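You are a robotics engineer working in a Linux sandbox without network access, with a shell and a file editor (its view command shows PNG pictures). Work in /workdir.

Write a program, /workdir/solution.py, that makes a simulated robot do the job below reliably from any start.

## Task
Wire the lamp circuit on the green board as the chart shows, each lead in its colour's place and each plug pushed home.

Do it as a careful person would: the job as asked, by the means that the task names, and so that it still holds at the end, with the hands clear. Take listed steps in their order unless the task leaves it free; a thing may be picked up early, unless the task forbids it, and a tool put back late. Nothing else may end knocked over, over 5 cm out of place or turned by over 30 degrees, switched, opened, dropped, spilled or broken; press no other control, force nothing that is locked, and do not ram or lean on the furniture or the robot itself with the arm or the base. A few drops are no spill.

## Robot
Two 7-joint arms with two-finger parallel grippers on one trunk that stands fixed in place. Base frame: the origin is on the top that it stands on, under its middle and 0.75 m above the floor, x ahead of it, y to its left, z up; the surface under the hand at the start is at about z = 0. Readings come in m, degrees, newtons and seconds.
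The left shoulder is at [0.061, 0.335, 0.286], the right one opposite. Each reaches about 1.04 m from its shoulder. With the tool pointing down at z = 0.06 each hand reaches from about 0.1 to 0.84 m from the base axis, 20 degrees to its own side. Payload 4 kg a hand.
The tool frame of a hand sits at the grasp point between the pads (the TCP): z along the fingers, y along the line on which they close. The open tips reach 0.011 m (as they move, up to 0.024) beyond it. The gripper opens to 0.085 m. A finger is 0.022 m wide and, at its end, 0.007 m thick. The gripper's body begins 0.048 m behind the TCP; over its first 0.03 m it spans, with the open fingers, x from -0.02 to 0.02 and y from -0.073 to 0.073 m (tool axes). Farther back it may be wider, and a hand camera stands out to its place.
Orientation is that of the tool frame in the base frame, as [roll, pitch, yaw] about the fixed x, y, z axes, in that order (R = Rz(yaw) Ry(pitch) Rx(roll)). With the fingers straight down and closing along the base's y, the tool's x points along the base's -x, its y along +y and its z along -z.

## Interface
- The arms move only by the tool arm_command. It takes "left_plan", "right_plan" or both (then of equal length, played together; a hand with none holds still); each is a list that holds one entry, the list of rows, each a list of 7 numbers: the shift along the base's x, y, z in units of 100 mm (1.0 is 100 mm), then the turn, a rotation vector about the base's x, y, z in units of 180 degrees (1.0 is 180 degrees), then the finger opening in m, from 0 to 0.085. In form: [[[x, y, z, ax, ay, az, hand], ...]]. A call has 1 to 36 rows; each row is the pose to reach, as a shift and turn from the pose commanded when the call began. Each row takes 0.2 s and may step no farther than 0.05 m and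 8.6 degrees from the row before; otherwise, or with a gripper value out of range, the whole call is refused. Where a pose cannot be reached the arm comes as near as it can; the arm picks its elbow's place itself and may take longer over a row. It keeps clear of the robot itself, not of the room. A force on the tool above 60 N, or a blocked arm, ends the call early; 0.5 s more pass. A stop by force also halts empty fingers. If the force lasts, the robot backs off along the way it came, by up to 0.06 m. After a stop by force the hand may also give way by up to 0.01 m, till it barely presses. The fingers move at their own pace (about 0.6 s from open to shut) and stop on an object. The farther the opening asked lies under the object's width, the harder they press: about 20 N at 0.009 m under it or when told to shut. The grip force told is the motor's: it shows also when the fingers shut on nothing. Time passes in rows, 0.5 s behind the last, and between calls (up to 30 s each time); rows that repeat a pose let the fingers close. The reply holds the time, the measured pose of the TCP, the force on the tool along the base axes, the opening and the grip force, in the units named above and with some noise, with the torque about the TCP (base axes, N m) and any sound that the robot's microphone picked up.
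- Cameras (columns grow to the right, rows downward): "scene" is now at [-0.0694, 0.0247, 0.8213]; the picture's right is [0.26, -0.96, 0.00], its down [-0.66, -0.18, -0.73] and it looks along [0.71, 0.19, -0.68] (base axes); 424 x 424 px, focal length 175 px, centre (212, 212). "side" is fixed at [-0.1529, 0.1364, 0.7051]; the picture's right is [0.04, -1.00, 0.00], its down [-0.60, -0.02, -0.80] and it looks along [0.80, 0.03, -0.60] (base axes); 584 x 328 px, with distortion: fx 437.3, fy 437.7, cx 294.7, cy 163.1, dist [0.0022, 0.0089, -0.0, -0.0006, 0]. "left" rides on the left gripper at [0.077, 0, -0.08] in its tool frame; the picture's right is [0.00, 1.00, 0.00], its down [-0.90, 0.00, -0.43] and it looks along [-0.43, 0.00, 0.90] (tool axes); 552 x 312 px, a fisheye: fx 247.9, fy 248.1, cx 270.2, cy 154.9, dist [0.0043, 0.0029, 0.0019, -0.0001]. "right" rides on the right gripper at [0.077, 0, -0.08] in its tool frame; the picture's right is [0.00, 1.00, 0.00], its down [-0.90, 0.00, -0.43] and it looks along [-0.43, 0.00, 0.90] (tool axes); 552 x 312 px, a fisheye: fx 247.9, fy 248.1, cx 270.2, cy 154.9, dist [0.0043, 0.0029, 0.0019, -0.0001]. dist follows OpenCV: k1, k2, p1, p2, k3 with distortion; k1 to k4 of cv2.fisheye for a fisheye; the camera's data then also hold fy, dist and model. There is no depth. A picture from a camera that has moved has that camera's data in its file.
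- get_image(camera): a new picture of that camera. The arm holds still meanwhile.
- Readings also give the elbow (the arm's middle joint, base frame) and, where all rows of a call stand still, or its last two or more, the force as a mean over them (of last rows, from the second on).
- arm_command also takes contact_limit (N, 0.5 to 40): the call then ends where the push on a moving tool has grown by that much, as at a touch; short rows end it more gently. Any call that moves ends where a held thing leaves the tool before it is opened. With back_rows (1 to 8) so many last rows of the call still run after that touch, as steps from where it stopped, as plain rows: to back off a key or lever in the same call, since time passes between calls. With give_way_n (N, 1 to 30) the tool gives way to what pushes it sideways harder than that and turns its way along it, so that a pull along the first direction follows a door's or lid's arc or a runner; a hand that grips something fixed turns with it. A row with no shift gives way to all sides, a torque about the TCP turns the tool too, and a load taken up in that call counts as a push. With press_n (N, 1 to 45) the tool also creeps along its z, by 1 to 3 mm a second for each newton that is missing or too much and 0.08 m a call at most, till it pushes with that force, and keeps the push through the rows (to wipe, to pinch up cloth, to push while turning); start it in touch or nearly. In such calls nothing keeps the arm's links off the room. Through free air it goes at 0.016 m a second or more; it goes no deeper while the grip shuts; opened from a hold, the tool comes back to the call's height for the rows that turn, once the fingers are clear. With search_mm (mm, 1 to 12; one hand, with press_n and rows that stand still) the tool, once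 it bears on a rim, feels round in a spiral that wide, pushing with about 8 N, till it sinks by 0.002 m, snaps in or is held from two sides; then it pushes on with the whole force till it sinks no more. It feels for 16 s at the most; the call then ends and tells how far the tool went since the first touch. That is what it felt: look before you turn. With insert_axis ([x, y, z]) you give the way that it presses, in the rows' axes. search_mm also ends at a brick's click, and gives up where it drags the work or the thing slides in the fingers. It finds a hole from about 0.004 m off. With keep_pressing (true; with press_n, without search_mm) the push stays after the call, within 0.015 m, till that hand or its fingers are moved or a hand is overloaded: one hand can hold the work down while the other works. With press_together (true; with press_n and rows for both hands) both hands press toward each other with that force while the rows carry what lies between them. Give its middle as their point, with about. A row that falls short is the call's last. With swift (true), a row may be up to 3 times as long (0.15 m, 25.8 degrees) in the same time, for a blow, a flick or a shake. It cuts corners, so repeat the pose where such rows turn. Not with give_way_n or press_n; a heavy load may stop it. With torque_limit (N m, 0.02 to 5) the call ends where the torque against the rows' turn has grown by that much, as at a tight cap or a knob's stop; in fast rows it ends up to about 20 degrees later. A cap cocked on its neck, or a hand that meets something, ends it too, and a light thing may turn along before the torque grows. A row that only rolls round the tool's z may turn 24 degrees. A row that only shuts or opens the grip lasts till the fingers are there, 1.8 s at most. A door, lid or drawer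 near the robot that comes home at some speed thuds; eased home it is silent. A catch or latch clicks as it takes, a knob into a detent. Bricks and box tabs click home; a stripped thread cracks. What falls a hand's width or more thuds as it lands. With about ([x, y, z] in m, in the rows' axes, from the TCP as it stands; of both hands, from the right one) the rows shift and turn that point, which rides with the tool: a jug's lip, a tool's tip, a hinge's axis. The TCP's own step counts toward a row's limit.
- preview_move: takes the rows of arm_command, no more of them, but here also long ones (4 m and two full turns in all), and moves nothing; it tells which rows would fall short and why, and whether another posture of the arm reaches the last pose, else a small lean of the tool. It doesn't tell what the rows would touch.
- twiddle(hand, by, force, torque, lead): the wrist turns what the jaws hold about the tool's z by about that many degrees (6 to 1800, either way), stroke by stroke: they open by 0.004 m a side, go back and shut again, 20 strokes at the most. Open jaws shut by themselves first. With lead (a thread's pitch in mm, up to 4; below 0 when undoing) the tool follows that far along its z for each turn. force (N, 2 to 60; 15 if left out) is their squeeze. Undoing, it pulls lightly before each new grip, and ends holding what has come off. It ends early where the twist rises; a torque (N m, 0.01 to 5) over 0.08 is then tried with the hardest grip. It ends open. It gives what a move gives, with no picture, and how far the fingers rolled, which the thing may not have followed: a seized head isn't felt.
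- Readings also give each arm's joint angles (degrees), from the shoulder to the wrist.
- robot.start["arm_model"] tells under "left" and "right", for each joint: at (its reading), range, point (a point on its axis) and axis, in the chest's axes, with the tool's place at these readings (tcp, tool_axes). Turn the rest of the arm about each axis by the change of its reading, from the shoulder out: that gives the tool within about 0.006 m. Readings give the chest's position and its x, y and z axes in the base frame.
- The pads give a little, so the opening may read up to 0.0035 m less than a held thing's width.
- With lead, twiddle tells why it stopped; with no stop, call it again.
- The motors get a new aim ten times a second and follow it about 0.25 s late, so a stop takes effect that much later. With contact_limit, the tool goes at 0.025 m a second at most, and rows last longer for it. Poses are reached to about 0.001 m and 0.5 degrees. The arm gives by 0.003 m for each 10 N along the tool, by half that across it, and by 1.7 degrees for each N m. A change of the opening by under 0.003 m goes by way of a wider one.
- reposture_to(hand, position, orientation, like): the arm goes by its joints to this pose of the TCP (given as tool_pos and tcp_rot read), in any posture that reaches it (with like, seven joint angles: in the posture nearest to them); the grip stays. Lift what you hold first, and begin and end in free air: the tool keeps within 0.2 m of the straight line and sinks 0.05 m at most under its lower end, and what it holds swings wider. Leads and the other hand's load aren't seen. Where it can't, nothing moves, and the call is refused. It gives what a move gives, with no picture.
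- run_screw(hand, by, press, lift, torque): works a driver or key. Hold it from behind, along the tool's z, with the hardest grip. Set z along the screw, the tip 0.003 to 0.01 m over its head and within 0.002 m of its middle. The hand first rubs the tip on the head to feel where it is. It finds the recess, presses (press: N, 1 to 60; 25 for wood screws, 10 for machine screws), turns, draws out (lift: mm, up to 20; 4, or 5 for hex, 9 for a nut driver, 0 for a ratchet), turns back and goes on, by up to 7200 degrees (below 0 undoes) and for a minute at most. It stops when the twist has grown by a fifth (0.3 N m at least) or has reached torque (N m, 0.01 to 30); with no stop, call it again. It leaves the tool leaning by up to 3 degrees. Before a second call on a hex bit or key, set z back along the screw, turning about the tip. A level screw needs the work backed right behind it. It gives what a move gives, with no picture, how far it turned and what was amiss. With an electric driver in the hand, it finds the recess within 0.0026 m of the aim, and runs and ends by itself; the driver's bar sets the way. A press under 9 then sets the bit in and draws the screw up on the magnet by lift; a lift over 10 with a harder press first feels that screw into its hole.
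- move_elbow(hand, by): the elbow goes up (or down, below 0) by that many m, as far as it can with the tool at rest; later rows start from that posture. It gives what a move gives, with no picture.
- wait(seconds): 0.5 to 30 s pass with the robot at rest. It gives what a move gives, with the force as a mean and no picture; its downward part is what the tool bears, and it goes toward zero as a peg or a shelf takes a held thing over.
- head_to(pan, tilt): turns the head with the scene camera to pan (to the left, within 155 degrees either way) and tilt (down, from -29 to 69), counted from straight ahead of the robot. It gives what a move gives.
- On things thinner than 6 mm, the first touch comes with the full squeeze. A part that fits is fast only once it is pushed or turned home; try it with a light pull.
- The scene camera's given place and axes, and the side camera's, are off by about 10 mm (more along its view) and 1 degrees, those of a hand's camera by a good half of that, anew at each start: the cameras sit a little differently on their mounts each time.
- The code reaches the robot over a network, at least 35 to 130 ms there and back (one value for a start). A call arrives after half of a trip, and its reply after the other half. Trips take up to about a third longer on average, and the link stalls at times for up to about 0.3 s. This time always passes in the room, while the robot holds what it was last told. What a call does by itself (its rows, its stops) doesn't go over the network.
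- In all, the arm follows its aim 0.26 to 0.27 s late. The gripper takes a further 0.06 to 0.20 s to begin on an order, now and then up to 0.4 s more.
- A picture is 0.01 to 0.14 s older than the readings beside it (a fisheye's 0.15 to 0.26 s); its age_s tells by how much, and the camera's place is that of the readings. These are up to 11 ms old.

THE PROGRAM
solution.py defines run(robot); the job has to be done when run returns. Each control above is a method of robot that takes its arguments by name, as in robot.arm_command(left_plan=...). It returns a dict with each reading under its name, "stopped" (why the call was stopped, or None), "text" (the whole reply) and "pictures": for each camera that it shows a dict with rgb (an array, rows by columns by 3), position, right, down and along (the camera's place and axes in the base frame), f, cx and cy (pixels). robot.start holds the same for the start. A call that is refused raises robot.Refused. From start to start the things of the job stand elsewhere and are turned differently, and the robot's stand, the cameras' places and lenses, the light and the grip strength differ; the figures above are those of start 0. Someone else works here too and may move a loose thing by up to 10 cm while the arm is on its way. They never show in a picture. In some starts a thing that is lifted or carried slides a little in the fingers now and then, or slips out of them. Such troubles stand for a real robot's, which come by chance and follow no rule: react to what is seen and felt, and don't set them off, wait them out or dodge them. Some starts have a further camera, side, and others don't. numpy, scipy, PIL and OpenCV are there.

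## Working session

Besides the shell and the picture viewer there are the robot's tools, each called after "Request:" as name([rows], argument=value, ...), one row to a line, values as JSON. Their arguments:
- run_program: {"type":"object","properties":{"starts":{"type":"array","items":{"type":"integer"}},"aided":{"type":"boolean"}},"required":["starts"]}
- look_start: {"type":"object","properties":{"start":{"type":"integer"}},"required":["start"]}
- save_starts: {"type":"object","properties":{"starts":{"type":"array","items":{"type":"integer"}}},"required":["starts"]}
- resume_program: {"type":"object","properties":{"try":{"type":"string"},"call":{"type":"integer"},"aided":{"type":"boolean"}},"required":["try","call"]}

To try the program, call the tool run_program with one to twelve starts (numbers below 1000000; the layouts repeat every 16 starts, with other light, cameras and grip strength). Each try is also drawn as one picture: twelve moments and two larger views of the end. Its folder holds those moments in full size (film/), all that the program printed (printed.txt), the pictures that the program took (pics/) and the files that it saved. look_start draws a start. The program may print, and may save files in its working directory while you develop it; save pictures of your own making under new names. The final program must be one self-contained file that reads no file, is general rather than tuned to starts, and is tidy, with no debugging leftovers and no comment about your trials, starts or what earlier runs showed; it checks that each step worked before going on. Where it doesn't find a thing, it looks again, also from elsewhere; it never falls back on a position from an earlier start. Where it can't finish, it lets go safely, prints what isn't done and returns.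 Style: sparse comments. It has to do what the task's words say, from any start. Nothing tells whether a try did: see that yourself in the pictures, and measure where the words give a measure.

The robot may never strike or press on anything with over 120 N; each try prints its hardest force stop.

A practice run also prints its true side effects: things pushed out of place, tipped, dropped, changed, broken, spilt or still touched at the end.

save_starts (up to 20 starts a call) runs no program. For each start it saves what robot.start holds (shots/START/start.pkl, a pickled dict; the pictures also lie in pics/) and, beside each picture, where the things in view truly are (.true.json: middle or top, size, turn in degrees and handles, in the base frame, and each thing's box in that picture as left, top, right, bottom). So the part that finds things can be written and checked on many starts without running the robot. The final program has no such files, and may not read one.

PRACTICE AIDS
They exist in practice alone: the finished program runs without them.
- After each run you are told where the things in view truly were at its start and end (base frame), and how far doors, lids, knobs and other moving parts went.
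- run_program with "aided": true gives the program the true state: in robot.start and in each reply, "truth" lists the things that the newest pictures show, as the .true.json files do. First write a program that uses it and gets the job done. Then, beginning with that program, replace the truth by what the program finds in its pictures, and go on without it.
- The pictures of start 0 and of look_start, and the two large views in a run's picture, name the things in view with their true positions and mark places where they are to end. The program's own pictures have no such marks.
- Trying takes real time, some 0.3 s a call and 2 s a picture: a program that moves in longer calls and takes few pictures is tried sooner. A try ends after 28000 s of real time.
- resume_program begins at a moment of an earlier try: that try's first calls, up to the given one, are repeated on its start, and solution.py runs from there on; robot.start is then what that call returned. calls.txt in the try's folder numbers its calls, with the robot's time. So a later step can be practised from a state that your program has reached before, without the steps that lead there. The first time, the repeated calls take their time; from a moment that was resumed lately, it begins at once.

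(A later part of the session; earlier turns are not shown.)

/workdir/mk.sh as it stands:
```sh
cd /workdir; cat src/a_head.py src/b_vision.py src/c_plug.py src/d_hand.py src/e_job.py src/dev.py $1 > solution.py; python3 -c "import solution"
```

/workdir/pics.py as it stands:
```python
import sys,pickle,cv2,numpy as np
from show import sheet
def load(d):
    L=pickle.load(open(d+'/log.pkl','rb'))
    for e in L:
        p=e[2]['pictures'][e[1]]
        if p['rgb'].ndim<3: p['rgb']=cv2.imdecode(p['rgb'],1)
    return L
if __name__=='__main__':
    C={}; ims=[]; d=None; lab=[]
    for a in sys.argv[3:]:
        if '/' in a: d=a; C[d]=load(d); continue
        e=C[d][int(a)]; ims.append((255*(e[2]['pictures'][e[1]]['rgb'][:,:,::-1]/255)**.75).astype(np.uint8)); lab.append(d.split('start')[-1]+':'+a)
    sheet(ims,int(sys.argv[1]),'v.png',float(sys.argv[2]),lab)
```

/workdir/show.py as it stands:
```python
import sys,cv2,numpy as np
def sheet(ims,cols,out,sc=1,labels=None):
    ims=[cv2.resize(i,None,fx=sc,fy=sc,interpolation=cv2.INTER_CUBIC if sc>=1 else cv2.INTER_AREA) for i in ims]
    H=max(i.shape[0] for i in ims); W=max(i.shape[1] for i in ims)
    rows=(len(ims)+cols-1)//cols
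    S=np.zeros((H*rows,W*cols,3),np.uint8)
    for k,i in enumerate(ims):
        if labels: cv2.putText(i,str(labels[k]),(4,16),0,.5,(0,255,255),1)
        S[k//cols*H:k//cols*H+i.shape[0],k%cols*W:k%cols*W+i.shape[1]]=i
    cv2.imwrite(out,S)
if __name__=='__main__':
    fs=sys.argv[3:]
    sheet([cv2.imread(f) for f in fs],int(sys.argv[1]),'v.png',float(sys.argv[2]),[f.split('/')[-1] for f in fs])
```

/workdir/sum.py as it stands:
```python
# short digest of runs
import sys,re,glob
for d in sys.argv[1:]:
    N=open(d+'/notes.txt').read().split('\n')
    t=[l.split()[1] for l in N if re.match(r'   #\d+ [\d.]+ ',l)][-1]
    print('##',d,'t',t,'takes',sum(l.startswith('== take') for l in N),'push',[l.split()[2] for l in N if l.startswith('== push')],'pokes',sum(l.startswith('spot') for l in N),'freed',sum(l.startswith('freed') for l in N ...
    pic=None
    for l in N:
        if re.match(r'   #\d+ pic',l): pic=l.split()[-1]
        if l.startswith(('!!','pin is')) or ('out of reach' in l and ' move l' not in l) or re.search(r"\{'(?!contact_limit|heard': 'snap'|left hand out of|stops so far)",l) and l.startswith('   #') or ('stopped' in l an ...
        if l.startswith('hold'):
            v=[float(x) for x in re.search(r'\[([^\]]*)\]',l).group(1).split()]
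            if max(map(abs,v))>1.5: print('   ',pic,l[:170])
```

View /workdir/v.png

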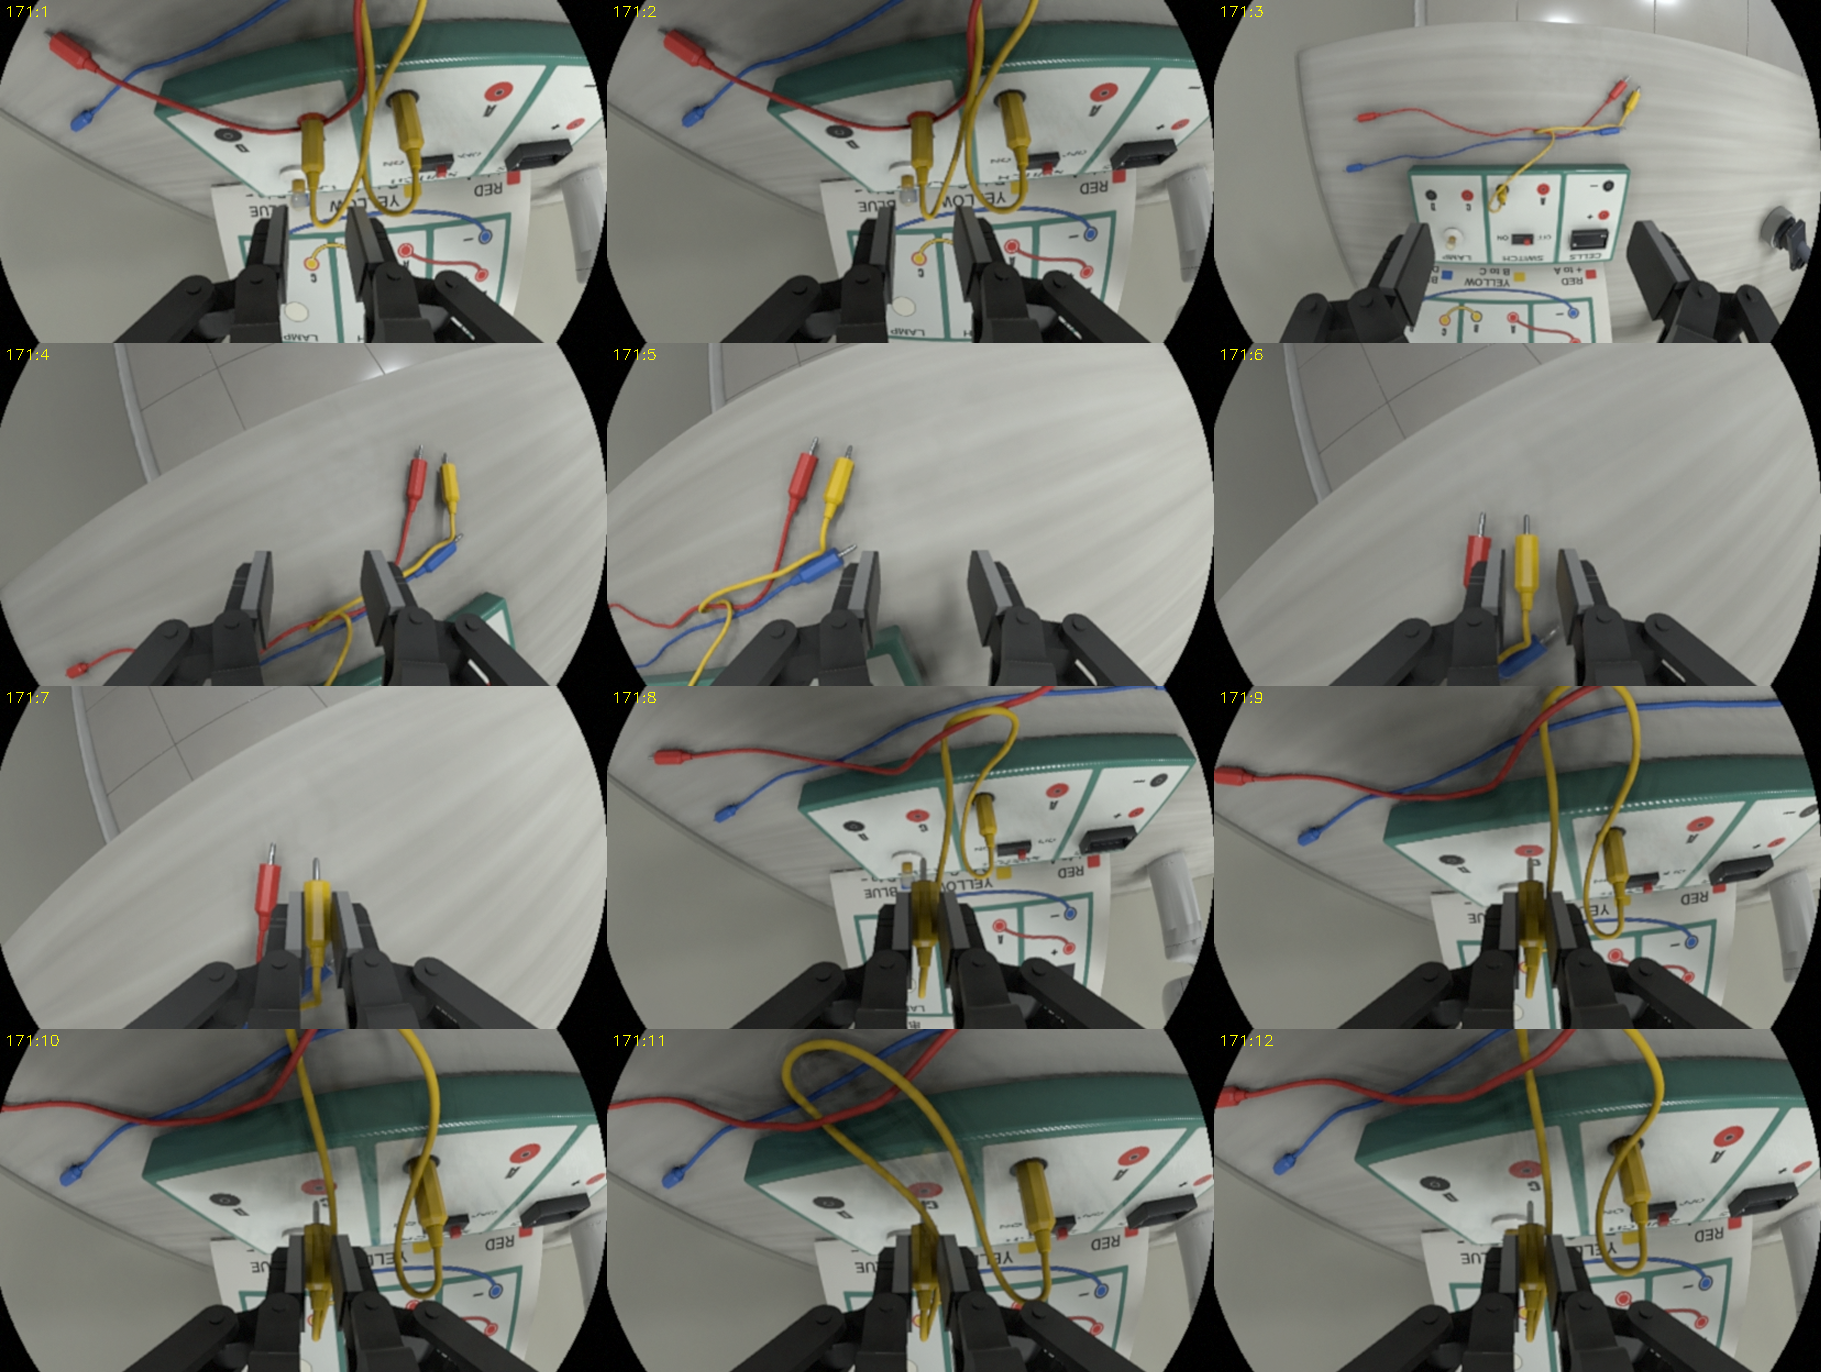

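```bash
cd /workdir && sh mk.sh && grep -c expr solution.py; tail -5 solution.py | cut -c1-150
```

```text
0
    finally:
        for e in LOG:
            p=e[2]['pictures'][e[1]]; p['rgb']=cv2.imencode('.png',p['rgb'])[1]
            e[2]['pictures']={e[1]:p}; e[2].pop('arm_model',None)
        pickle.dump(LOG,open('log.pkl','wb')); open('notes.txt','w').write('\n'.join(OUT)+'\n')
```

Request:
run_program(starts=[178,180,182,191,187,186,185,188,179,184,194,207])

```text
start 178: the program ran to its end; ended at 514 s after 292 calls; force stops 0; side effects: none; picture: runs/036_start178/film.png
truly, at the start (base frame, m): red lead middle [0.601, 0.23, 0.003]; red plug middle [0.417, 0.124, 0.006], turned -158.0 degrees; red plug middle [0.785, 0.336, 0.006], turned 179.0 degrees; yellow lead middle [0.629, 0.259, 0.004]; yellow plug middle [0.483, 0.111, 0.006], turned 156.0 degrees; yellow plug middle [0.772, 0.412, 0.006], turned -58.0 degrees; blue lead middle [0.595, 0.325, 0.003]; blue plug middle [0.432, 0.191, 0.006], turned -136.0 degrees; blue plug middle [0.759, 0.46, 0.006], turned -74.0 degrees; wiring chart middle [0.295, 0.61, 0.133], turned 42.0 degrees; slide switch middle [0.515, 0.484, 0.044], slid to 0.0 (shut 0.0, open 0.014); circuit board middle [0.542, 0.471, 0.033], turned 41.0 degrees
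truly, at the end (base frame, m): red lead middle [0.47, 0.443, 0.115]; red plug middle [0.448, 0.373, 0.045], turned -49.0 degrees; red plug middle [0.555, 0.402, 0.045], turned 85.0 degrees; yellow lead middle [0.648, 0.499, 0.135]; yellow plug middle [0.6, 0.442, 0.045], turned -95.0 degrees; yellow plug middle [0.634, 0.484, 0.045], turned -64.0 degrees; blue lead middle [0.594, 0.44, 0.086]; blue plug middle [0.482, 0.334, 0.045], turned -95.0 degrees; blue plug middle [0.677, 0.521, 0.045], turned 100.0 degrees; slide switch middle [0.515, 0.484, 0.044], slid to 0.0 (shut 0.0, open 0.014); circuit board middle [0.542, 0.471, 0.033], turned 41.0 degrees
truly, parts that move: slide switch slides from 0 (shut) to 14 (open) mm: 0 at the start, 0 to 0 on the way, 0 at the end
All six plugs are home.

start 180: the program ran to its end; ended at 410 s after 201 calls; force stops 0; side effects: none; picture: runs/036_start180/film.png
truly, at the start (base frame, m): red lead middle [0.573, 0.163, 0.003]; red plug middle [0.415, 0.022, 0.006], turned -83.0 degrees; red plug middle [0.731, 0.305, 0.006], turned -87.0 degrees; yellow lead middle [0.53, 0.261, 0.004]; yellow plug middle [0.35, 0.148, 0.006], turned 152.0 degrees; yellow plug middle [0.711, 0.37, 0.006], turned 126.0 degrees; blue lead middle [0.531, 0.258, 0.003]; blue plug middle [0.386, 0.104, 0.006], turned -150.0 degrees; blue plug middle [0.677, 0.412, 0.006], turned -66.0 degrees; slide switch middle [0.459, 0.406, 0.044], slid to 0.0 (shut 0.0, open 0.014); wiring chart middle [0.329, 0.585, 0.133], turned 41.0 degrees; circuit board middle [0.488, 0.396, 0.033], turned 48.0 degrees
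truly, at the end (base frame, m): red lead middle [0.423, 0.364, 0.111]; red plug middle [0.405, 0.289, 0.045], turned -50.0 degrees; red plug middle [0.508, 0.33, 0.045], turned 86.0 degrees; yellow lead middle [0.54, 0.458, 0.106]; yellow plug middle [0.549, 0.374, 0.045], turned -94.0 degrees; yellow plug middle [0.577, 0.42, 0.045], turned 124.0 degrees; blue lead middle [0.534, 0.374, 0.088]; blue plug middle [0.444, 0.254, 0.045], turned -95.0 degrees; blue plug middle [0.616, 0.462, 0.045], turned 110.0 degrees; slide switch middle [0.459, 0.406, 0.044], slid to 0.0 (shut 0.0, open 0.014); circuit board middle [0.488, 0.396, 0.033], turned 48.0 degrees
truly, parts that move: slide switch slides from 0 (shut) to 14 (open) mm: 0 at the start, 0 to 0 on the way, 0 at the end
All six plugs are home.

start 182: the program ran to its end; ended at 407 s after 188 calls; force stops 0; side effects: none; picture: runs/036_start182/film.png
truly, at the start (base frame, m): red lead middle [0.663, 0.292, 0.003]; red plug middle [0.501, 0.155, 0.006], turned -85.0 degrees; red plug middle [0.826, 0.428, 0.006], turned -89.0 degrees; yellow lead middle [0.542, 0.215, 0.003]; yellow plug middle [0.389, 0.069, 0.006], turned -106.0 degrees; yellow plug middle [0.695, 0.362, 0.006], turned -112.0 degrees; blue lead middle [0.581, 0.294, 0.003]; blue plug middle [0.42, 0.156, 0.006], turned -134.0 degrees; blue plug middle [0.741, 0.433, 0.006], turned -72.0 degrees; wiring chart middle [0.29, 0.612, 0.133], turned 56.0 degrees; slide switch middle [0.424, 0.39, 0.044], slid to 0.0 (shut 0.0, open 0.014); circuit board middle [0.451, 0.377, 0.033], turned 41.0 degrees
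truly, at the end (base frame, m): red lead middle [0.413, 0.361, 0.078]; red plug middle [0.357, 0.279, 0.045], turned 175.0 degrees; red plug middle [0.464, 0.309, 0.045], turned 85.0 degrees; yellow lead middle [0.504, 0.429, 0.12]; yellow plug middle [0.509, 0.348, 0.045], turned -95.0 degrees; yellow plug middle [0.543, 0.391, 0.045], turned 165.0 degrees; blue lead middle [0.467, 0.362, 0.12]; blue plug middle [0.392, 0.24, 0.045], turned -50.0 degrees; blue plug middle [0.586, 0.428, 0.045], turned 100.0 degrees; slide switch middle [0.424, 0.39, 0.044], slid to 0.0 (shut 0.0, open 0.014); circuit board middle [0.451, 0.377, 0.033], turned 41.0 degrees
truly, parts that move: slide switch slides from 0 (shut) to 14 (open) mm: 0 at the start, 0 to 0 on the way, 0 at the end
All six plugs are home.

start 191: the program ran to its end; ended at 474 s after 216 calls; force stops 0; side effects: none; picture: runs/036_start191/film.png
truly, at the start (base frame, m): red lead middle [0.576, 0.253, 0.004]; red plug middle [0.409, 0.123, 0.006], turned -116.0 degrees; red plug middle [0.742, 0.384, 0.006], turned 170.0 degrees; yellow lead middle [0.668, 0.34, 0.003]; yellow plug middle [0.525, 0.185, 0.006], turned -84.0 degrees; yellow plug middle [0.807, 0.499, 0.006], turned -109.0 degrees; blue lead middle [0.527, 0.341, 0.003]; blue plug middle [0.346, 0.231, 0.006], turned 87.0 degrees; blue plug middle [0.708, 0.452, 0.006], turned -80.0 degrees; wiring chart middle [0.384, 0.649, 0.133], turned 44.0 degrees; slide switch middle [0.459, 0.458, 0.044], slid to -0.0 (shut 0.0, open 0.014); circuit board middle [0.487, 0.444, 0.033], turned 41.0 degrees
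truly, at the end (base frame, m): red lead middle [0.419, 0.42, 0.113]; red plug middle [0.394, 0.346, 0.045], turned -94.0 degrees; red plug middle [0.501, 0.376, 0.045], turned 86.0 degrees; yellow lead middle [0.598, 0.465, 0.062]; yellow plug middle [0.546, 0.416, 0.045], turned -94.0 degrees; yellow plug middle [0.579, 0.458, 0.045], turned 121.0 degrees; blue lead middle [0.51, 0.427, 0.082]; blue plug middle [0.429, 0.307, 0.045], turned -94.0 degrees; blue plug middle [0.622, 0.496, 0.045], turned 56.0 degrees; circuit board middle [0.488, 0.444, 0.033], turned 41.0 degrees
truly, parts that move: slide switch slides from 0 (shut) to 14 (open) mm: -0 at the start, -0 to -0 on the way, 0 at the end
All six plugs are home.

start 187: the program ran to its end; ended at 633 s after 303 calls; force stops 0; side effects: none; picture: runs/036_start187/film.png
truly, at the start (base frame, m): red lead middle [0.741, 0.348, 0.003]; red plug middle [0.579, 0.212, 0.006], turned 143.0 degrees; red plug middle [0.895, 0.491, 0.006], turned -66.0 degrees; yellow lead middle [0.683, 0.291, 0.003]; yellow plug middle [0.554, 0.124, 0.006], turned -90.0 degrees; yellow plug middle [0.81, 0.46, 0.006], turned -99.0 degrees; blue lead middle [0.646, 0.391, 0.003]; blue plug middle [0.519, 0.221, 0.006], turned -122.0 degrees; blue plug middle [0.772, 0.562, 0.006], turned -59.0 degrees; wiring chart middle [0.399, 0.598, 0.133], turned 45.0 degrees; circuit board middle [0.512, 0.42, 0.033], turned 46.0 degrees
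truly, at the end (base frame, m): red lead middle [0.532, 0.362, 0.073]; red plug middle [0.427, 0.315, 0.045], turned 111.0 degrees; red plug middle [0.531, 0.353, 0.045], turned -4.0 degrees; yellow lead middle [0.611, 0.421, 0.049]; yellow plug middle [0.573, 0.396, 0.045], turned -95.0 degrees; yellow plug middle [0.603, 0.441, 0.045], turned 119.0 degrees; blue lead middle [0.56, 0.372, 0.07]; blue plug middle [0.464, 0.279, 0.045], turned -49.0 degrees; blue plug middle [0.643, 0.481, 0.045], turned 106.0 degrees; slide switch middle [0.484, 0.431, 0.044], slid to 0.0 (shut 0.0, open 0.014); circuit board middle [0.512, 0.42, 0.033], turned 46.0 degrees; wiring chart middle [0.399, 0.598, 0.133], turned 45.0 degrees
truly, parts that move: slide switch slides from 0 (shut) to 14 (open) mm: 0 at the start, 0 to 0 on the way, 0 at the end
Trying again: the fingers shut to 10 mm, not on the plug alone.
Trying again: the fingers shut to 5 mm, not on the plug alone.
Trying again: the fingers shut to 0 mm, not on the plug alone.
All six plugs are home.

start 186: the program ran to its end; ended at 428 s after 212 calls; force stops 0; side effects: none; picture: runs/036_start186/film.png
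truly, at the start (base frame, m): red lead middle [0.668, 0.234, 0.003]; red plug middle [0.524, 0.078, 0.006], turned -78.0 degrees; red plug middle [0.812, 0.389, 0.006], turned -82.0 degrees; yellow lead middle [0.642, 0.305, 0.003]; yellow plug middle [0.502, 0.146, 0.006], turned -101.0 degrees; yellow plug middle [0.782, 0.464, 0.006], turned -107.0 degrees; blue lead middle [0.599, 0.34, 0.003]; blue plug middle [0.461, 0.179, 0.006], turned -126.0 degrees; blue plug middle [0.736, 0.502, 0.006], turned -63.0 degrees; wiring chart middle [0.257, 0.574, 0.133], turned 57.0 degrees; slide switch middle [0.483, 0.43, 0.044], slid to 0.0 (shut 0.0, open 0.014); circuit board middle [0.511, 0.42, 0.033], turned 48.0 degrees
truly, at the end (base frame, m): red lead middle [0.452, 0.397, 0.101]; red plug middle [0.429, 0.313, 0.045], turned -95.0 degrees; red plug middle [0.532, 0.354, 0.045], turned 86.0 degrees; yellow lead middle [0.563, 0.484, 0.11]; yellow plug middle [0.572, 0.398, 0.045], turned -95.0 degrees; yellow plug middle [0.601, 0.444, 0.045], turned 165.0 degrees; blue lead middle [0.557, 0.395, 0.087]; blue plug middle [0.468, 0.278, 0.045], turned -94.0 degrees; blue plug middle [0.639, 0.486, 0.045], turned 109.0 degrees; slide switch middle [0.483, 0.43, 0.044], slid to 0.0 (shut 0.0, open 0.014); circuit board middle [0.511, 0.42, 0.033], turned 48.0 degrees
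truly, parts that move: slide switch slides from 0 (shut) to 14 (open) mm: 0 at the start, 0 to 0 on the way, 0 at the end
All six plugs are home.

start 185: the program ran to its end; ended at 486 s after 240 calls; force stops 0; side effects: none; picture: runs/036_start185/film.png
truly, at the start (base frame, m): red lead middle [0.668, 0.256, 0.003]; red plug middle [0.519, 0.105, 0.006], turned -79.0 degrees; red plug middle [0.816, 0.408, 0.006], turned -83.0 degrees; yellow lead middle [0.622, 0.288, 0.003]; yellow plug middle [0.481, 0.13, 0.006], turned -101.0 degrees; yellow plug middle [0.763, 0.446, 0.006], turned -107.0 degrees; blue lead middle [0.618, 0.376, 0.003]; blue plug middle [0.455, 0.24, 0.006], turned 21.0 degrees; blue plug middle [0.781, 0.511, 0.006], turned -73.0 degrees; slide switch middle [0.516, 0.486, 0.044], slid to 0.0 (shut 0.0, open 0.014); wiring chart middle [0.287, 0.555, 0.133], turned 42.0 degrees; circuit board middle [0.546, 0.478, 0.033], turned 51.0 degrees
truly, at the end (base frame, m): red lead middle [0.488, 0.451, 0.101]; red plug middle [0.47, 0.365, 0.045], turned -93.0 degrees; red plug middle [0.57, 0.413, 0.045], turned 85.0 degrees; yellow lead middle [0.595, 0.541, 0.116]; yellow plug middle [0.608, 0.459, 0.045], turned -94.0 degrees; yellow plug middle [0.634, 0.507, 0.045], turned -154.0 degrees; blue lead middle [0.593, 0.458, 0.087]; blue plug middle [0.511, 0.333, 0.045], turned -95.0 degrees; blue plug middle [0.669, 0.552, 0.045], turned 111.0 degrees; slide switch middle [0.516, 0.486, 0.044], slid to 0.0 (shut 0.0, open 0.014); circuit board middle [0.546, 0.478, 0.033], turned 51.0 degrees
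truly, parts that move: slide switch slides from 0 (shut) to 14 (open) mm: 0 at the start, 0 to 0 on the way, 0 at the end
All six plugs are home.

start 188: the program ran to its end; ended at 443 s after 199 calls; force stops 0; side effects: none; picture: runs/036_start188/film.png
truly, at the start (base frame, m): red lead middle [0.689, 0.262, 0.003]; red plug middle [0.543, 0.108, 0.006], turned -79.0 degrees; red plug middle [0.835, 0.415, 0.006], turned -82.0 degrees; yellow lead middle [0.614, 0.303, 0.003]; yellow plug middle [0.488, 0.133, 0.006], turned -96.0 degrees; yellow plug middle [0.741, 0.473, 0.006], turned -102.0 degrees; blue lead middle [0.472, 0.262, 0.003]; blue plug middle [0.317, 0.118, 0.006], turned -132.0 degrees; blue plug middle [0.627, 0.407, 0.006], turned -70.0 degrees; slide switch middle [0.409, 0.415, 0.044], slid to 0.0 (shut 0.0, open 0.014); wiring chart middle [0.273, 0.572, 0.133], turned 52.0 degrees; circuit board middle [0.437, 0.403, 0.033], turned 43.0 degrees
truly, at the end (base frame, m): red lead middle [0.368, 0.342, 0.08]; red plug middle [0.346, 0.301, 0.045], turned -140.0 degrees; red plug middle [0.452, 0.335, 0.045], turned 86.0 degrees; yellow lead middle [0.514, 0.467, 0.105]; yellow plug middle [0.496, 0.376, 0.045], turned -95.0 degrees; yellow plug middle [0.528, 0.42, 0.045], turned 120.0 degrees; blue lead middle [0.481, 0.377, 0.087]; blue plug middle [0.382, 0.264, 0.045], turned -96.0 degrees; blue plug middle [0.569, 0.458, 0.045], turned 106.0 degrees; slide switch middle [0.409, 0.415, 0.044], slid to 0.0 (shut 0.0, open 0.014); circuit board middle [0.437, 0.403, 0.033], turned 43.0 degrees
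truly, parts that move: slide switch slides from 0 (shut) to 14 (open) mm: 0 at the start, 0 to 0 on the way, 0 at the end
All six plugs are home.

start 179: the program ran to its end; ended at 410 s after 204 calls; force stops 0; side effects: none; picture: runs/036_start179/film.png
truly, at the start (base frame, m): red lead middle [0.486, 0.184, 0.003]; red plug middle [0.304, 0.075, 0.006], turned -86.0 degrees; red plug middle [0.667, 0.293, 0.006], turned -125.0 degrees; yellow lead middle [0.605, 0.285, 0.003]; yellow plug middle [0.448, 0.143, 0.007], turned -135.0 degrees; yellow plug middle [0.761, 0.428, 0.006], turned 160.0 degrees; blue lead middle [0.538, 0.318, 0.003]; blue plug middle [0.401, 0.156, 0.006], turned -133.0 degrees; blue plug middle [0.674, 0.48, 0.006], turned -60.0 degrees; wiring chart middle [0.305, 0.608, 0.133], turned 40.0 degrees; slide switch middle [0.411, 0.401, 0.044], slid to 0.0 (shut 0.0, open 0.014); circuit board middle [0.44, 0.393, 0.033], turned 50.0 degrees
truly, at the end (base frame, m): red lead middle [0.422, 0.363, 0.125]; red plug middle [0.363, 0.281, 0.045], turned -94.0 degrees; red plug middle [0.464, 0.327, 0.045], turned 85.0 degrees; yellow lead middle [0.495, 0.454, 0.128]; yellow plug middle [0.502, 0.373, 0.045], turned -94.0 degrees; yellow plug middle [0.528, 0.421, 0.045], turned 171.0 degrees; blue lead middle [0.462, 0.375, 0.127]; blue plug middle [0.403, 0.248, 0.045], turned -6.0 degrees; blue plug middle [0.565, 0.465, 0.045], turned 112.0 degrees; slide switch middle [0.411, 0.401, 0.044], slid to 0.0 (shut 0.0, open 0.014); circuit board middle [0.44, 0.393, 0.033], turned 50.0 degrees
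truly, parts that move: slide switch slides from 0 (shut) to 14 (open) mm: 0 at the start, 0 to 0 on the way, 0 at the end
All six plugs are home.

start 184: the program ran to its end; ended at 439 s after 204 calls; force stops 0; side effects: none; picture: runs/036_start184/film.png
truly, at the start (base frame, m): red lead middle [0.728, 0.287, 0.003]; red plug middle [0.581, 0.134, 0.006], turned -79.0 degrees; red plug middle [0.875, 0.44, 0.006], turned -83.0 degrees; yellow lead middle [0.58, 0.321, 0.004]; yellow plug middle [0.388, 0.231, 0.006], turned -117.0 degrees; yellow plug middle [0.765, 0.421, 0.006], turned 130.0 degrees; blue lead middle [0.648, 0.413, 0.003]; blue plug middle [0.537, 0.236, 0.006], turned -70.0 degrees; blue plug middle [0.758, 0.591, 0.006], turned -62.0 degrees; wiring chart middle [0.293, 0.557, 0.133], turned 43.0 degrees; slide switch middle [0.505, 0.473, 0.044], slid to 0.0 (shut 0.0, open 0.014); circuit board middle [0.534, 0.465, 0.033], turned 51.0 degrees
truly, at the end (base frame, m): red lead middle [0.48, 0.438, 0.092]; red plug middle [0.46, 0.351, 0.045], turned -95.0 degrees; red plug middle [0.56, 0.4, 0.045], turned 86.0 degrees; yellow lead middle [0.571, 0.478, 0.13]; yellow plug middle [0.597, 0.447, 0.045], turned -94.0 degrees; yellow plug middle [0.622, 0.495, 0.045], turned 75.0 degrees; blue lead middle [0.559, 0.445, 0.129]; blue plug middle [0.501, 0.319, 0.045], turned -5.0 degrees; blue plug middle [0.658, 0.539, 0.045], turned 110.0 degrees; slide switch middle [0.505, 0.472, 0.044], slid to 0.0 (shut 0.0, open 0.014); circuit board middle [0.535, 0.464, 0.033], turned 52.0 degrees
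truly, parts that move: slide switch slides from 0 (shut) to 14 (open) mm: 0 at the start, 0 to 0 on the way, 0 at the end
All six plugs are home.

start 194: the program ran to its end; ended at 417 s after 196 calls; force stops 0; side effects: none; picture: runs/036_start194/film.png
truly, at the start (base frame, m): red lead middle [0.601, 0.23, 0.003]; red plug middle [0.417, 0.124, 0.006], turned -158.0 degrees; red plug middle [0.785, 0.336, 0.006], turned 179.0 degrees; yellow lead middle [0.629, 0.259, 0.004]; yellow plug middle [0.483, 0.111, 0.006], turned 156.0 degrees; yellow plug middle [0.772, 0.412, 0.006], turned -58.0 degrees; blue lead middle [0.595, 0.325, 0.003]; blue plug middle [0.432, 0.191, 0.006], turned -136.0 degrees; blue plug middle [0.759, 0.46, 0.006], turned -74.0 degrees; wiring chart middle [0.295, 0.61, 0.133], turned 42.0 degrees; slide switch middle [0.515, 0.484, 0.044], slid to 0.0 (shut 0.0, open 0.014); circuit board middle [0.542, 0.471, 0.033], turned 41.0 degrees
truly, at the end (base frame, m): red lead middle [0.47, 0.443, 0.116]; red plug middle [0.448, 0.373, 0.045], turned -49.0 degrees; red plug middle [0.555, 0.402, 0.045], turned 86.0 degrees; yellow lead middle [0.65, 0.501, 0.132]; yellow plug middle [0.6, 0.442, 0.045], turned -95.0 degrees; yellow plug middle [0.634, 0.484, 0.045], turned -64.0 degrees; blue lead middle [0.594, 0.441, 0.086]; blue plug middle [0.482, 0.334, 0.045], turned -95.0 degrees; blue plug middle [0.677, 0.521, 0.045], turned 100.0 degrees; slide switch middle [0.515, 0.484, 0.044], slid to 0.0 (shut 0.0, open 0.014); circuit board middle [0.542, 0.471, 0.033], turned 41.0 degrees
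truly, parts that move: slide switch slides from 0 (shut) to 14 (open) mm: 0 at the start, 0 to 0 on the way, 0 at the end
Trying again: the hand fell short of its pose.
All six plugs are home.

start 207: the program ran to its end; ended at 465 s after 246 calls; force stops 0; side effects: none; picture: runs/036_start207/film.png
truly, at the start (base frame, m): red lead middle [0.576, 0.253, 0.004]; red plug middle [0.409, 0.123, 0.006], turned -116.0 degrees; red plug middle [0.742, 0.383, 0.006], turned 170.0 degrees; yellow lead middle [0.668, 0.34, 0.003]; yellow plug middle [0.525, 0.185, 0.006], turned -84.0 degrees; yellow plug middle [0.807, 0.499, 0.006], turned -109.0 degrees; blue lead middle [0.527, 0.341, 0.003]; blue plug middle [0.346, 0.231, 0.006], turned 87.0 degrees; blue plug middle [0.708, 0.451, 0.006], turned -80.0 degrees; slide switch middle [0.46, 0.458, 0.044], slid to -0.0 (shut 0.0, open 0.014); wiring chart middle [0.384, 0.649, 0.133], turned 44.0 degrees; circuit board middle [0.487, 0.444, 0.033], turned 41.0 degrees
truly, at the end (base frame, m): red lead middle [0.427, 0.423, 0.115]; red plug middle [0.394, 0.346, 0.045], turned -95.0 degrees; red plug middle [0.501, 0.376, 0.045], turned 85.0 degrees; yellow lead middle [0.57, 0.506, 0.089]; yellow plug middle [0.546, 0.416, 0.045], turned -93.0 degrees; yellow plug middle [0.579, 0.458, 0.045], turned 121.0 degrees; blue lead middle [0.524, 0.413, 0.096]; blue plug middle [0.428, 0.307, 0.045], turned -95.0 degrees; blue plug middle [0.622, 0.496, 0.045], turned 55.0 degrees; slide switch middle [0.46, 0.457, 0.044], slid to -0.0 (shut 0.0, open 0.014); circuit board middle [0.487, 0.444, 0.033], turned 41.0 degrees
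truly, parts that move: slide switch slides from 0 (shut) to 14 (open) mm: -0 at the start, -0 to -0 on the way, -0 at the end
All six plugs are home.
```

```bash
cd /workdir; python3 sum.py runs/036_start* | cut -c1-250; echo; grep -h -A1 '^close look' runs/036_start*/notes.txt | grep stands | sed 's/\[ */[/' | awk '{gsub(/[\[\]]/,""); print $2, $3, $4, $7}' | sort | awk '{printf "%s | ", $0; if (NR%6==0) print ""}'
```

```text
## runs/036_start178 t 514.3 takes 6 push [] pokes 25 freed 0 lifts 0 gap 0.1437
    80 !! All six plugs are home.
## runs/036_start179 t 410.4 takes 6 push [] pokes 9 freed 0 lifts 0 gap 0.1507
    63 !! All six plugs are home.
## runs/036_start180 t 409.7 takes 6 push [] pokes 8 freed 1 lifts 1 gap 0.1194
    58 hold 0.81 0.59 [-0.01  0.26  2.45] [0.6351 0.4042 0.1215] 89.5424 
    63 !! All six plugs are home.
## runs/036_start182 t 407.3 takes 6 push [] pokes 6 freed 0 lifts 0 gap 0.1208
    61 !! All six plugs are home.
## runs/036_start184 t 438.8 takes 6 push [] pokes 6 freed 2 lifts 6 gap 0.1066
    63 !! All six plugs are home.
## runs/036_start185 t 486.1 takes 6 push ['+'] pokes 9 freed 1 lifts 6 gap 0.0988
    71 !! All six plugs are home.
## runs/036_start186 t 428.2 takes 6 push [] pokes 9 freed 0 lifts 3 gap 0.0852
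    64 !! All six plugs are home.
## runs/036_start187 t 633.1 takes 9 push ['+'] pokes 10 freed 1 lifts 1 gap 0.1149
    41 !! Trying again: the fingers shut to 10 mm, not on the plug alone.
    45 !! Trying again: the fingers shut to 5 mm, not on the plug alone.
    45 #156 357.8 arm_ l {'contact_limit': 8} [0.5496, 0.2454, 0.037] [-110   50    0] F [-0.15, 0.32, 0.66] w 0.0 0.0 q [-25  67 -23  74 -22  71 133] e 0.4546 stopped in row 4 (left hand): the held thing left the tool; the commanded pose is now the
    49 !! Trying again: the fingers shut to 0 mm, not on the plug alone.
    88 !! All six plugs are home.
## runs/036_start188 t 443.1 takes 6 push [] pokes 6 freed 0 lifts 5 gap 0.0934
    61 !! All six plugs are home.
## runs/036_start191 t 473.9 takes 6 push [] pokes 7 freed 1 lifts 0 gap 0.1799
    62 hold 0.92 0.52 [-0.   -0.17 -3.75] [0.6236 0.4955 0.0701] 88.2156 
    63 hold 0.98 0.63 [-0.01  0.15  3.15] [0.6228 0.4981 0.0634] 88.5736 
    67 !! All six plugs are home.
## runs/036_start194 t 417.4 takes 7 push [] pokes 6 freed 0 lifts 0 gap 0.1534
    50 #160 349.6 arm_ l  [0.7832, 0.3441, 0.2073] [24  5  0] F [-0.4, -0.2, 0.1] w 0.0402 0.1 q [  0  71  11   2  -8 103 -24] e 0.4215  {'left hand out of reach, approached as far as the arm can': 'row 13 (row 13: joint 4 at its end (1 is at the sho
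    50 !! Trying again: the hand fell short of its pose.
    61 !! All six plugs are home.
## runs/036_start207 t 464.9 takes 6 push [] pokes 17 freed 1 lifts 0 gap 0.1208
    72 !! All six plugs are home.

+ 0.62 0.87 1.2 | + 0.66 0.95 1.5 | + 0.67 0.97 1.7 | + 0.67 1.0 1.1 | + 0.67 1.0 1.4 | + 0.67 1.0 1.4 | 
+ 0.67 1.0 1.5 | + 0.71 0.95 0.9 | + 0.74 1.0 1.4 | + 0.75 1.0 1.6 | + 0.76 0.97 1. | + 0.76 0.97 1.2 | 
+ 0.77 0.95 1.6 | + 0.8 0.95 1.2 | - 0.83 0.57 0.6 | - 0.84 0.52 0.8 | - 0.84 0.63 0.3 | - 0.84 0.65 0.4 | 
- 0.84 0.65 0.8 | - 0.84 0.67 0.1 | - 0.84 0.76 0.4 | - 0.85 0.96 0.3 | - 0.89 0.65 0.8 | - 0.89 0.67 0.9 | 
- 0.91 0.65 0.6 | - 0.93 0.96 0.4 | A 0.69 0.97 1.5 | A 0.74 0.95 1. | A 0.76 0.97 0.8 | A 0.76 1.0 1.4 | 
A 0.79 0.95 1.4 | A 0.79 1.0 1.1 | A 0.8 0.97 0.7 | A 0.82 0.97 1.1 | A 0.83 0.89 0.2 | A 0.83 0.95 1. | 
A 0.83 0.97 1.2 | A 0.83 0.97 1.5 | B 0.76 0.98 -0.6 | B 0.81 0.96 1.3 | B 0.83 1.0 0.7 | B 0.83 1.0 0.8 | 
B 0.84 0.93 0.7 | B 0.84 0.98 1.2 | B 0.84 1.0 0.8 | B 0.84 1.0 0.8 | B 0.85 0.76 0.5 | B 0.85 1.0 1. | 
B 0.86 1.0 1.2 | B 0.87 0.98 0.6 | C 0.68 0.91 0.7 | C 0.68 0.91 1. | C 0.72 0.93 0.5 | C 0.74 0.89 0.6 | 
C 0.75 1.0 0.6 | C 0.77 0.98 0.8 | C 0.78 0.98 0.9 | C 0.79 0.98 1.2 | C 0.81 0.76 0.4 | C 0.82 0.91 0.5 | 
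C 0.84 0.98 0.9 | C 0.86 0.96 0.5 | D 0.83 0.76 0.2 | D 0.83 0.76 0.9 | D 0.84 0.61 0.7 | D 0.84 0.7 0.8 | 
D 0.84 0.78 0.3 | D 0.84 0.78 0.5 | D 0.85 0.74 0.7 | D 0.85 0.74 0.8 | D 0.86 0.96 0.8 | D 0.89 0.83 0.5 | 
D 0.89 0.96 0.9 | D 0.9 0.87 0.7 | 
```

```bash
cd /workdir && awk '/== take/{n++} n>=5 && n<=8' runs/036_start187/notes.txt | grep -v -e elbow -e '^across' -e '^  seen' -e '^board' | cut -c1-190 | head -90; python3 pics.py 3 1.1 runs/036_start187 38 39 40 41 42 43 44 45 46 47 48 49
```

```text
== take red [-0.118 -0.154 -0.026] to + 
   #145 342.4 arm_ l  [0.6646, 0.2487, 0.0992] [-110   28    0] F [0.06, 0.0, -0.49] w 0.0397 0.0 q [-10  61 -14  52 -14  79 116] e 0.491  
   #146 pic left 43
   #147 345.4 arm_ l  [0.5127, 0.2981, 0.0796] [-110   28    0] F [-0.27, -0.11, -0.41] w 0.0397 0.1 q [-22  47 -17  91 -14  58 127] e 0.572  
   #148 pic left 44
measured 1.0 0.92 [0.5407 0.2274 0.0074] -0.456 
grasp (np.float64(0.5701490511059701), array([0.5471, 0.2454, 0.0279]), (-109.67290123152901, 50.0), 0.023) True 
   #149 348.0 arm_ l  [0.5483, 0.2463, 0.0785] [-110   50    0] F [0.13, -0.17, -0.33] w 0.0226 0.1 q [-26  62 -23  75 -23  74 131] e 0.4827  
   #150 349.8 arm_ l  [0.5473, 0.2469, 0.0456] [-110   50    0] F [0.14, 0.17, 0.16] w 0.0226 0.1 q [-26  66 -23  75 -22  71 133] e 0.463  
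   #151 pic left 45
again [-0.503  -0.1082  0.0123] 0.9565 
   #152 351.9 arm_ l  [0.5483, 0.2468, 0.0314] [-110   50    0] F [-0.04, 2.79, 7.7] w 0.0232 1.0 q [-25  67 -23  74 -22  70 134] e 0.4517  
   #153 353.2 arm_ l  [0.5485, 0.2463, 0.0318] [-110   50    0] F [-0.51, 0.19, 1.0] w 0.0229 0.2 q [-25  67 -23  74 -22  70 134] e 0.4502  
   #154 354.8 arm_ l  [0.5486, 0.2463, 0.0322] [-110   50    0] F [-0.06, 0.19, 1.53] w 0.012 0.6 q [-25  67 -23  74 -22  70 134] e 0.4502  
   #155 356.4 arm_ l  [0.5492, 0.2461, 0.0352] [-110   50    0] F [-0.68, 0.14, 6.16] w 0.0049 10.1 q [-26  67 -23  74 -22  71 133] e 0.4494  
!! Trying again: the fingers shut to 5 mm, not on the plug alone.
   #156 357.8 arm_ l {'contact_limit': 8} [0.5496, 0.2454, 0.037] [-110   50    0] F [-0.15, 0.32, 0.66] w 0.0 0.0 q [-25  67 -23  74 -22  71 133] e 0.4546 stopped in row 4 (left hand): the 
   #157 359.4 arm_ l  [0.5496, 0.2454, 0.0369] [-110   50    0] F [0.01, 0.16, -0.1] w 0.0139 0.1 q [-25  67 -23  74 -22  71 133] e 0.4546  
   #158 361.2 arm_ l  [0.5597, 0.2754, 0.0621] [-110   50    0] F [-0.09, 0.57, 0.16] w 0.0139 0.2 q [-27  66 -23  70 -21  77 132] e 0.459  
   #159 363.8 arm_ l  [0.5599, 0.2755, 0.1797] [-110   15    0] F [-0.1, -0.26, 0.16] w 0.0139 0.0 q [-11  37 -14  81  -7  67 111] e 0.6226  
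   #160 367.4 arm_ l  [0.6347, 0.3009, 0.3104] [-44   3  -1] F [0.28, 0.02, 0.08] w 0.0853 0.1 q [ 4 37  6 54 -6 88 45] e 0.6198  
   #161 pic left 46
== take red [-0.119 -0.158 -0.026] to + 
   #162 375.1 arm_ l  [0.6663, 0.2451, 0.1001] [-110   28    0] F [0.04, -0.29, -0.14] w 0.0396 0.1 q [-11  62 -18  51 -10  78 114] e 0.487  
   #163 pic left 47
   #164 378.0 arm_ l  [0.5141, 0.2955, 0.0781] [-110   28    0] F [0.1, -0.12, 0.01] w 0.0396 0.0 q [-24  47 -20  91 -12  57 126] e 0.5739  
   #165 pic left 48
measured 1.0 1.0 [0.5429 0.2255 0.0085] -1.2679 
grasp (np.float64(0.922029410490864), array([0.5484, 0.2438, 0.0279]), (-106.87212573920934, 50.0), 0.023) True 
   #166 380.7 arm_ l  [0.5487, 0.2444, 0.0776] [-107   50    0] F [0.15, -0.11, 0.07] w 0.0228 0.1 q [-28  62 -27  77 -21  70 129] e 0.481  
   #167 382.4 arm_ l  [0.549, 0.2446, 0.0451] [-106   50    0] F [-0.25, 0.15, -0.31] w 0.0228 0.1 q [-27  65 -25  77 -22  68 131] e 0.4656  
   #168 pic left 49
again [-0.3609 -0.2919  0.0083] 1.0 
   #169 384.6 arm_ l  [0.5507, 0.2458, 0.0316] [-106   50    0] F [1.49, 2.12, 6.32] w 0.0228 0.1 q [-27  67 -25  76 -22  67 131] e 0.4546  
   #170 385.9 arm_ l  [0.5507, 0.2458, 0.0328] [-106   50    0] F [-0.13, 0.26, 0.47] w 0.0228 0.0 q [-27  67 -25  76 -21  67 131] e 0.4566  
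   #171 387.5 arm_ l  [0.5506, 0.2459, 0.0331] [-106   50    0] F [-0.34, -0.04, 0.87] w 0.012 0.5 q [-27  67 -25  76 -21  67 131] e 0.4566  
   #172 393.7 arm_ l  [0.5516, 0.2456, 0.0366] [-107   50    0] F [-0.79, 0.19, 7.05] w 0.0 10.3 q [-27  66 -25  76 -22  68 131] e 0.4565  
!! Trying again: the fingers shut to 0 mm, not on the plug alone.
   #173 395.9 arm_ l  [0.5516, 0.2456, 0.0369] [-107   50    0] F [-0.07, -0.21, 0.26] w 0.014 0.1 q [-27  66 -25  76 -22  68 131] e 0.4565  
   #174 397.9 arm_ l  [0.56, 0.275, 0.061] [-107   50    0] F [-0.43, 0.31, 0.03] w 0.014 0.0 q [-29  65 -25  72 -20  73 130] e 0.4655  
   #175 400.4 arm_ l  [0.5596, 0.2756, 0.1786] [-106   15    0] F [-0.27, -0.01, 0.03] w 0.014 0.0 q [-11  37 -15  82  -5  66 108] e 0.6235  
   #176 403.8 arm_ l  [0.635, 0.3014, 0.3114] [-44   3   0] F [-0.07, -0.07, 0.1] w 0.0852 0.0 q [ 3 36  4 55 -4 87 44] e 0.6243  
   #177 pic left 50
== take blue [ 0.287 -0.085 -0.026] to D 
   #178 412.6 arm_ l  [0.8294, 0.4523, 0.0985] [55 28  0] F [0.4, 0.62, 0.05] w 0.0396 0.1 q [ 10  67  34  42 -10  58 -51] e 0.4455  
   #179 pic left 51
   #180 415.3 arm_ l  [0.6971, 0.5415, 0.0791] [55 28  0] F [-0.25, 0.01, -0.04] w 0.0396 0.0 q [  8  53  33  81 -11  31 -38] e 0.5353  
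   #181 pic left 52
measured 1.0 0.93 [0.7716 0.5604 0.0069] -0.6377 
grasp (0.5, array([0.7613, 0.5469, 0.0258]), (52.98243583374082, 45.0), 0.03) False 
   #182 417.9 arm_ l  [0.7618, 0.5471, 0.0749] [53 45  0] F [-0.12, 0.2, -0.14] w 0.0296 0.0 q [ 18  63  45  80 -10  17 -48] e 0.4736  
   #183 419.7 arm_ l  [0.7607, 0.547, 0.0438] [53 45  0] F [0.52, 0.13, 0.07] w 0.0296 0.1 q [ 19  67  45  81 -11  14 -50] e 0.4479  
   #184 pic left 53
again [-0.3811  0.7048  0.0107] 1.0 
   #185 421.8 arm_ l  [0.7602, 0.5478, 0.0264] [53 45  0] F [0.3, -0.01, -0.04] w 0.0296 0.1 q [ 19  69  45  80 -12  12 -50] e 0.4311  
   #186 423.9 arm_ l  [0.7602, 0.5478, 0.0265] [53 45  0] F [0.04, 0.08, -0.04] w 0.0129 2.3 q [ 19  69  45  80 -12  12 -50] e 0.4311  
   #187 425.5 arm_ l  [0.7602, 0.5478, 0.0265] [53 45  0] F [-0.23, -0.21, -0.04] w 0.0129 19.9 q [ 19  69  45  80 -12  12 -50] e 0.4311  
   #188 427.3 arm_ l  [0.754, 0.5393, 0.0552] [53 45  0] F [-0.19, 0.1, -0.07] w 0.0129 19.8 q [ 20  65  46  82 -11  14 -50] e 0.4566  
   #189 pic left 54
hold 0.97 0.83 [ 0.01 -0.01 -0.09] [0.7654 0.5537 0.0349] 0.0087 
   #190 434.4 arm_ l {'contact_limit': 12} [0.81, 0.4227, 0.0454] [ 8 45  0] F [0.14, 0.08, -0.01] w 0.0129 19.6 q [ -2  57   8  88  22 -10 -27] e 0.5151  
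freed 0.076 [ 0.14  0.08 -0.01] 
   #191 pic left 55
hold 0.94 0.72 [0.01 0.16 0.3 ] [0.8289 0.4245 0.0253] 0.0116 
   #192 442.6 arm_ l {'contact_limit': 3.5} [0.6791, 0.4062, 0.1421] [-75 -26   0] F [0.6, -0.7, 0.1] w 0.0129 19.8 q [ 1 58 -9 49 32 85 62] e 0.5083  
   #193 444.4 arm_ l {'contact_limit': 3.5} [0.6636, 0.404, 0.1424] [-75 -45   0] F [0.14, 0.02, 0.48] w 0.0129 19.5 q [11 64 -1 46 40 94 57] e 0.471  
   #194 pic left 56
hold 0.95 0.7 [-0.01  0.24 -0.58] [0.6582 0.4237 0.1245] 89.077 
aim -0.07 -0.68 
   #195 446.6 arm_ l  [0.6586, 0.4274, 0.0983] [-75 -45   0] F [0.32, 0.25, -0.19] w 0.0129 19.2 q [ 9 66 -1 51 40 87 54] e 0.4594  
   #196 pic left 57
hold 0.94 0.63 [-0.    0.16  0.33] [0.653  0.4466 0.0803] 88.8596 
aim 0.23 -0.71 
   #197 448.7 arm_ l  [0.649, 0.4619, 0.0842] [-75 -45   1] F [-0.17, 0.19, -0.19] w 0.0129 20.0 q [ 7 64  0 57 42 82 53] e 0.4672  
   #198 pic left 58
hold 0.98 0.72 [ 0.   -0.16  0.22] [0.6435 0.4813 0.066 ] 89.2368 
aim 0.12 -0.1 
spot -0.5 0.0 
   #199 450.4 arm_ l  [0.6481, 0.4617, 0.0797] [-75 -45   1] F [-0.04, -0.04, 0.05] w 0.0129 20.5 q [ 7 65  0 57 42 81 53] e 0.4654  
   #200 452.4 arm_ l {'contact_limit': 3.5} [0.6482, 0.4616, 0.0759] [-75 -45   0] F [-0.8, 1.0, 1.8] w 0.0129 20.0 q [ 7 65  0 57 42 81 52] e 0.4623 stopped in row 7 (left hand): the force 
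poke [-0.13  0.29 -0.79] [-0.8  1.   1.8] 
   #201 454.0 arm_ l {'contact_limit': 3.5} [0.648, 0.4616, 0.0757] [-75 -45   0] F [-1.2, 0.0, 1.0] w 0.0129 19.8 q [ 7 65  0 57 42 81 52] e 0.4623 stopped in row 5 (left hand): the force o
poke [-0.41  0.27 -0.99] [-1.2  0.   1. ] 
   #202 455.3 arm_ l  [0.6482, 0.4614, 0.0839] [-75 -45   0] F [-0.23, 0.26, 0.15] w 0.0129 20.1 q [ 7 64  0 57 42 81 53] e 0.4676  
   #203 pic left 59
hold 0.95 0.74 [ 0.   -0.24 -0.08] [0.6431 0.4809 0.0656] 89.225 
spot -1.8 -0.8 
   #204 456.9 arm_ l  [0.6472, 0.4626, 0.0796] [-75 -45   1] F [0.34, -0.11, 0.0] w 0.0129 19.8 q [ 7 65  0 58 42 81 52] e 0.4649  
   #205 459.2 arm_ l {'contact_limit': 3.5} [0.6469, 0.4619, 0.0732] [-75 -45   1] F [-0.4, 0.06, 2.02] w 0.0129 20.0 q [ 7 65  0 58 42 80 52] e 0.4607  
poke [ 0.03 -0.38 -3.51] [-0.4   0.06  2.02] 
```

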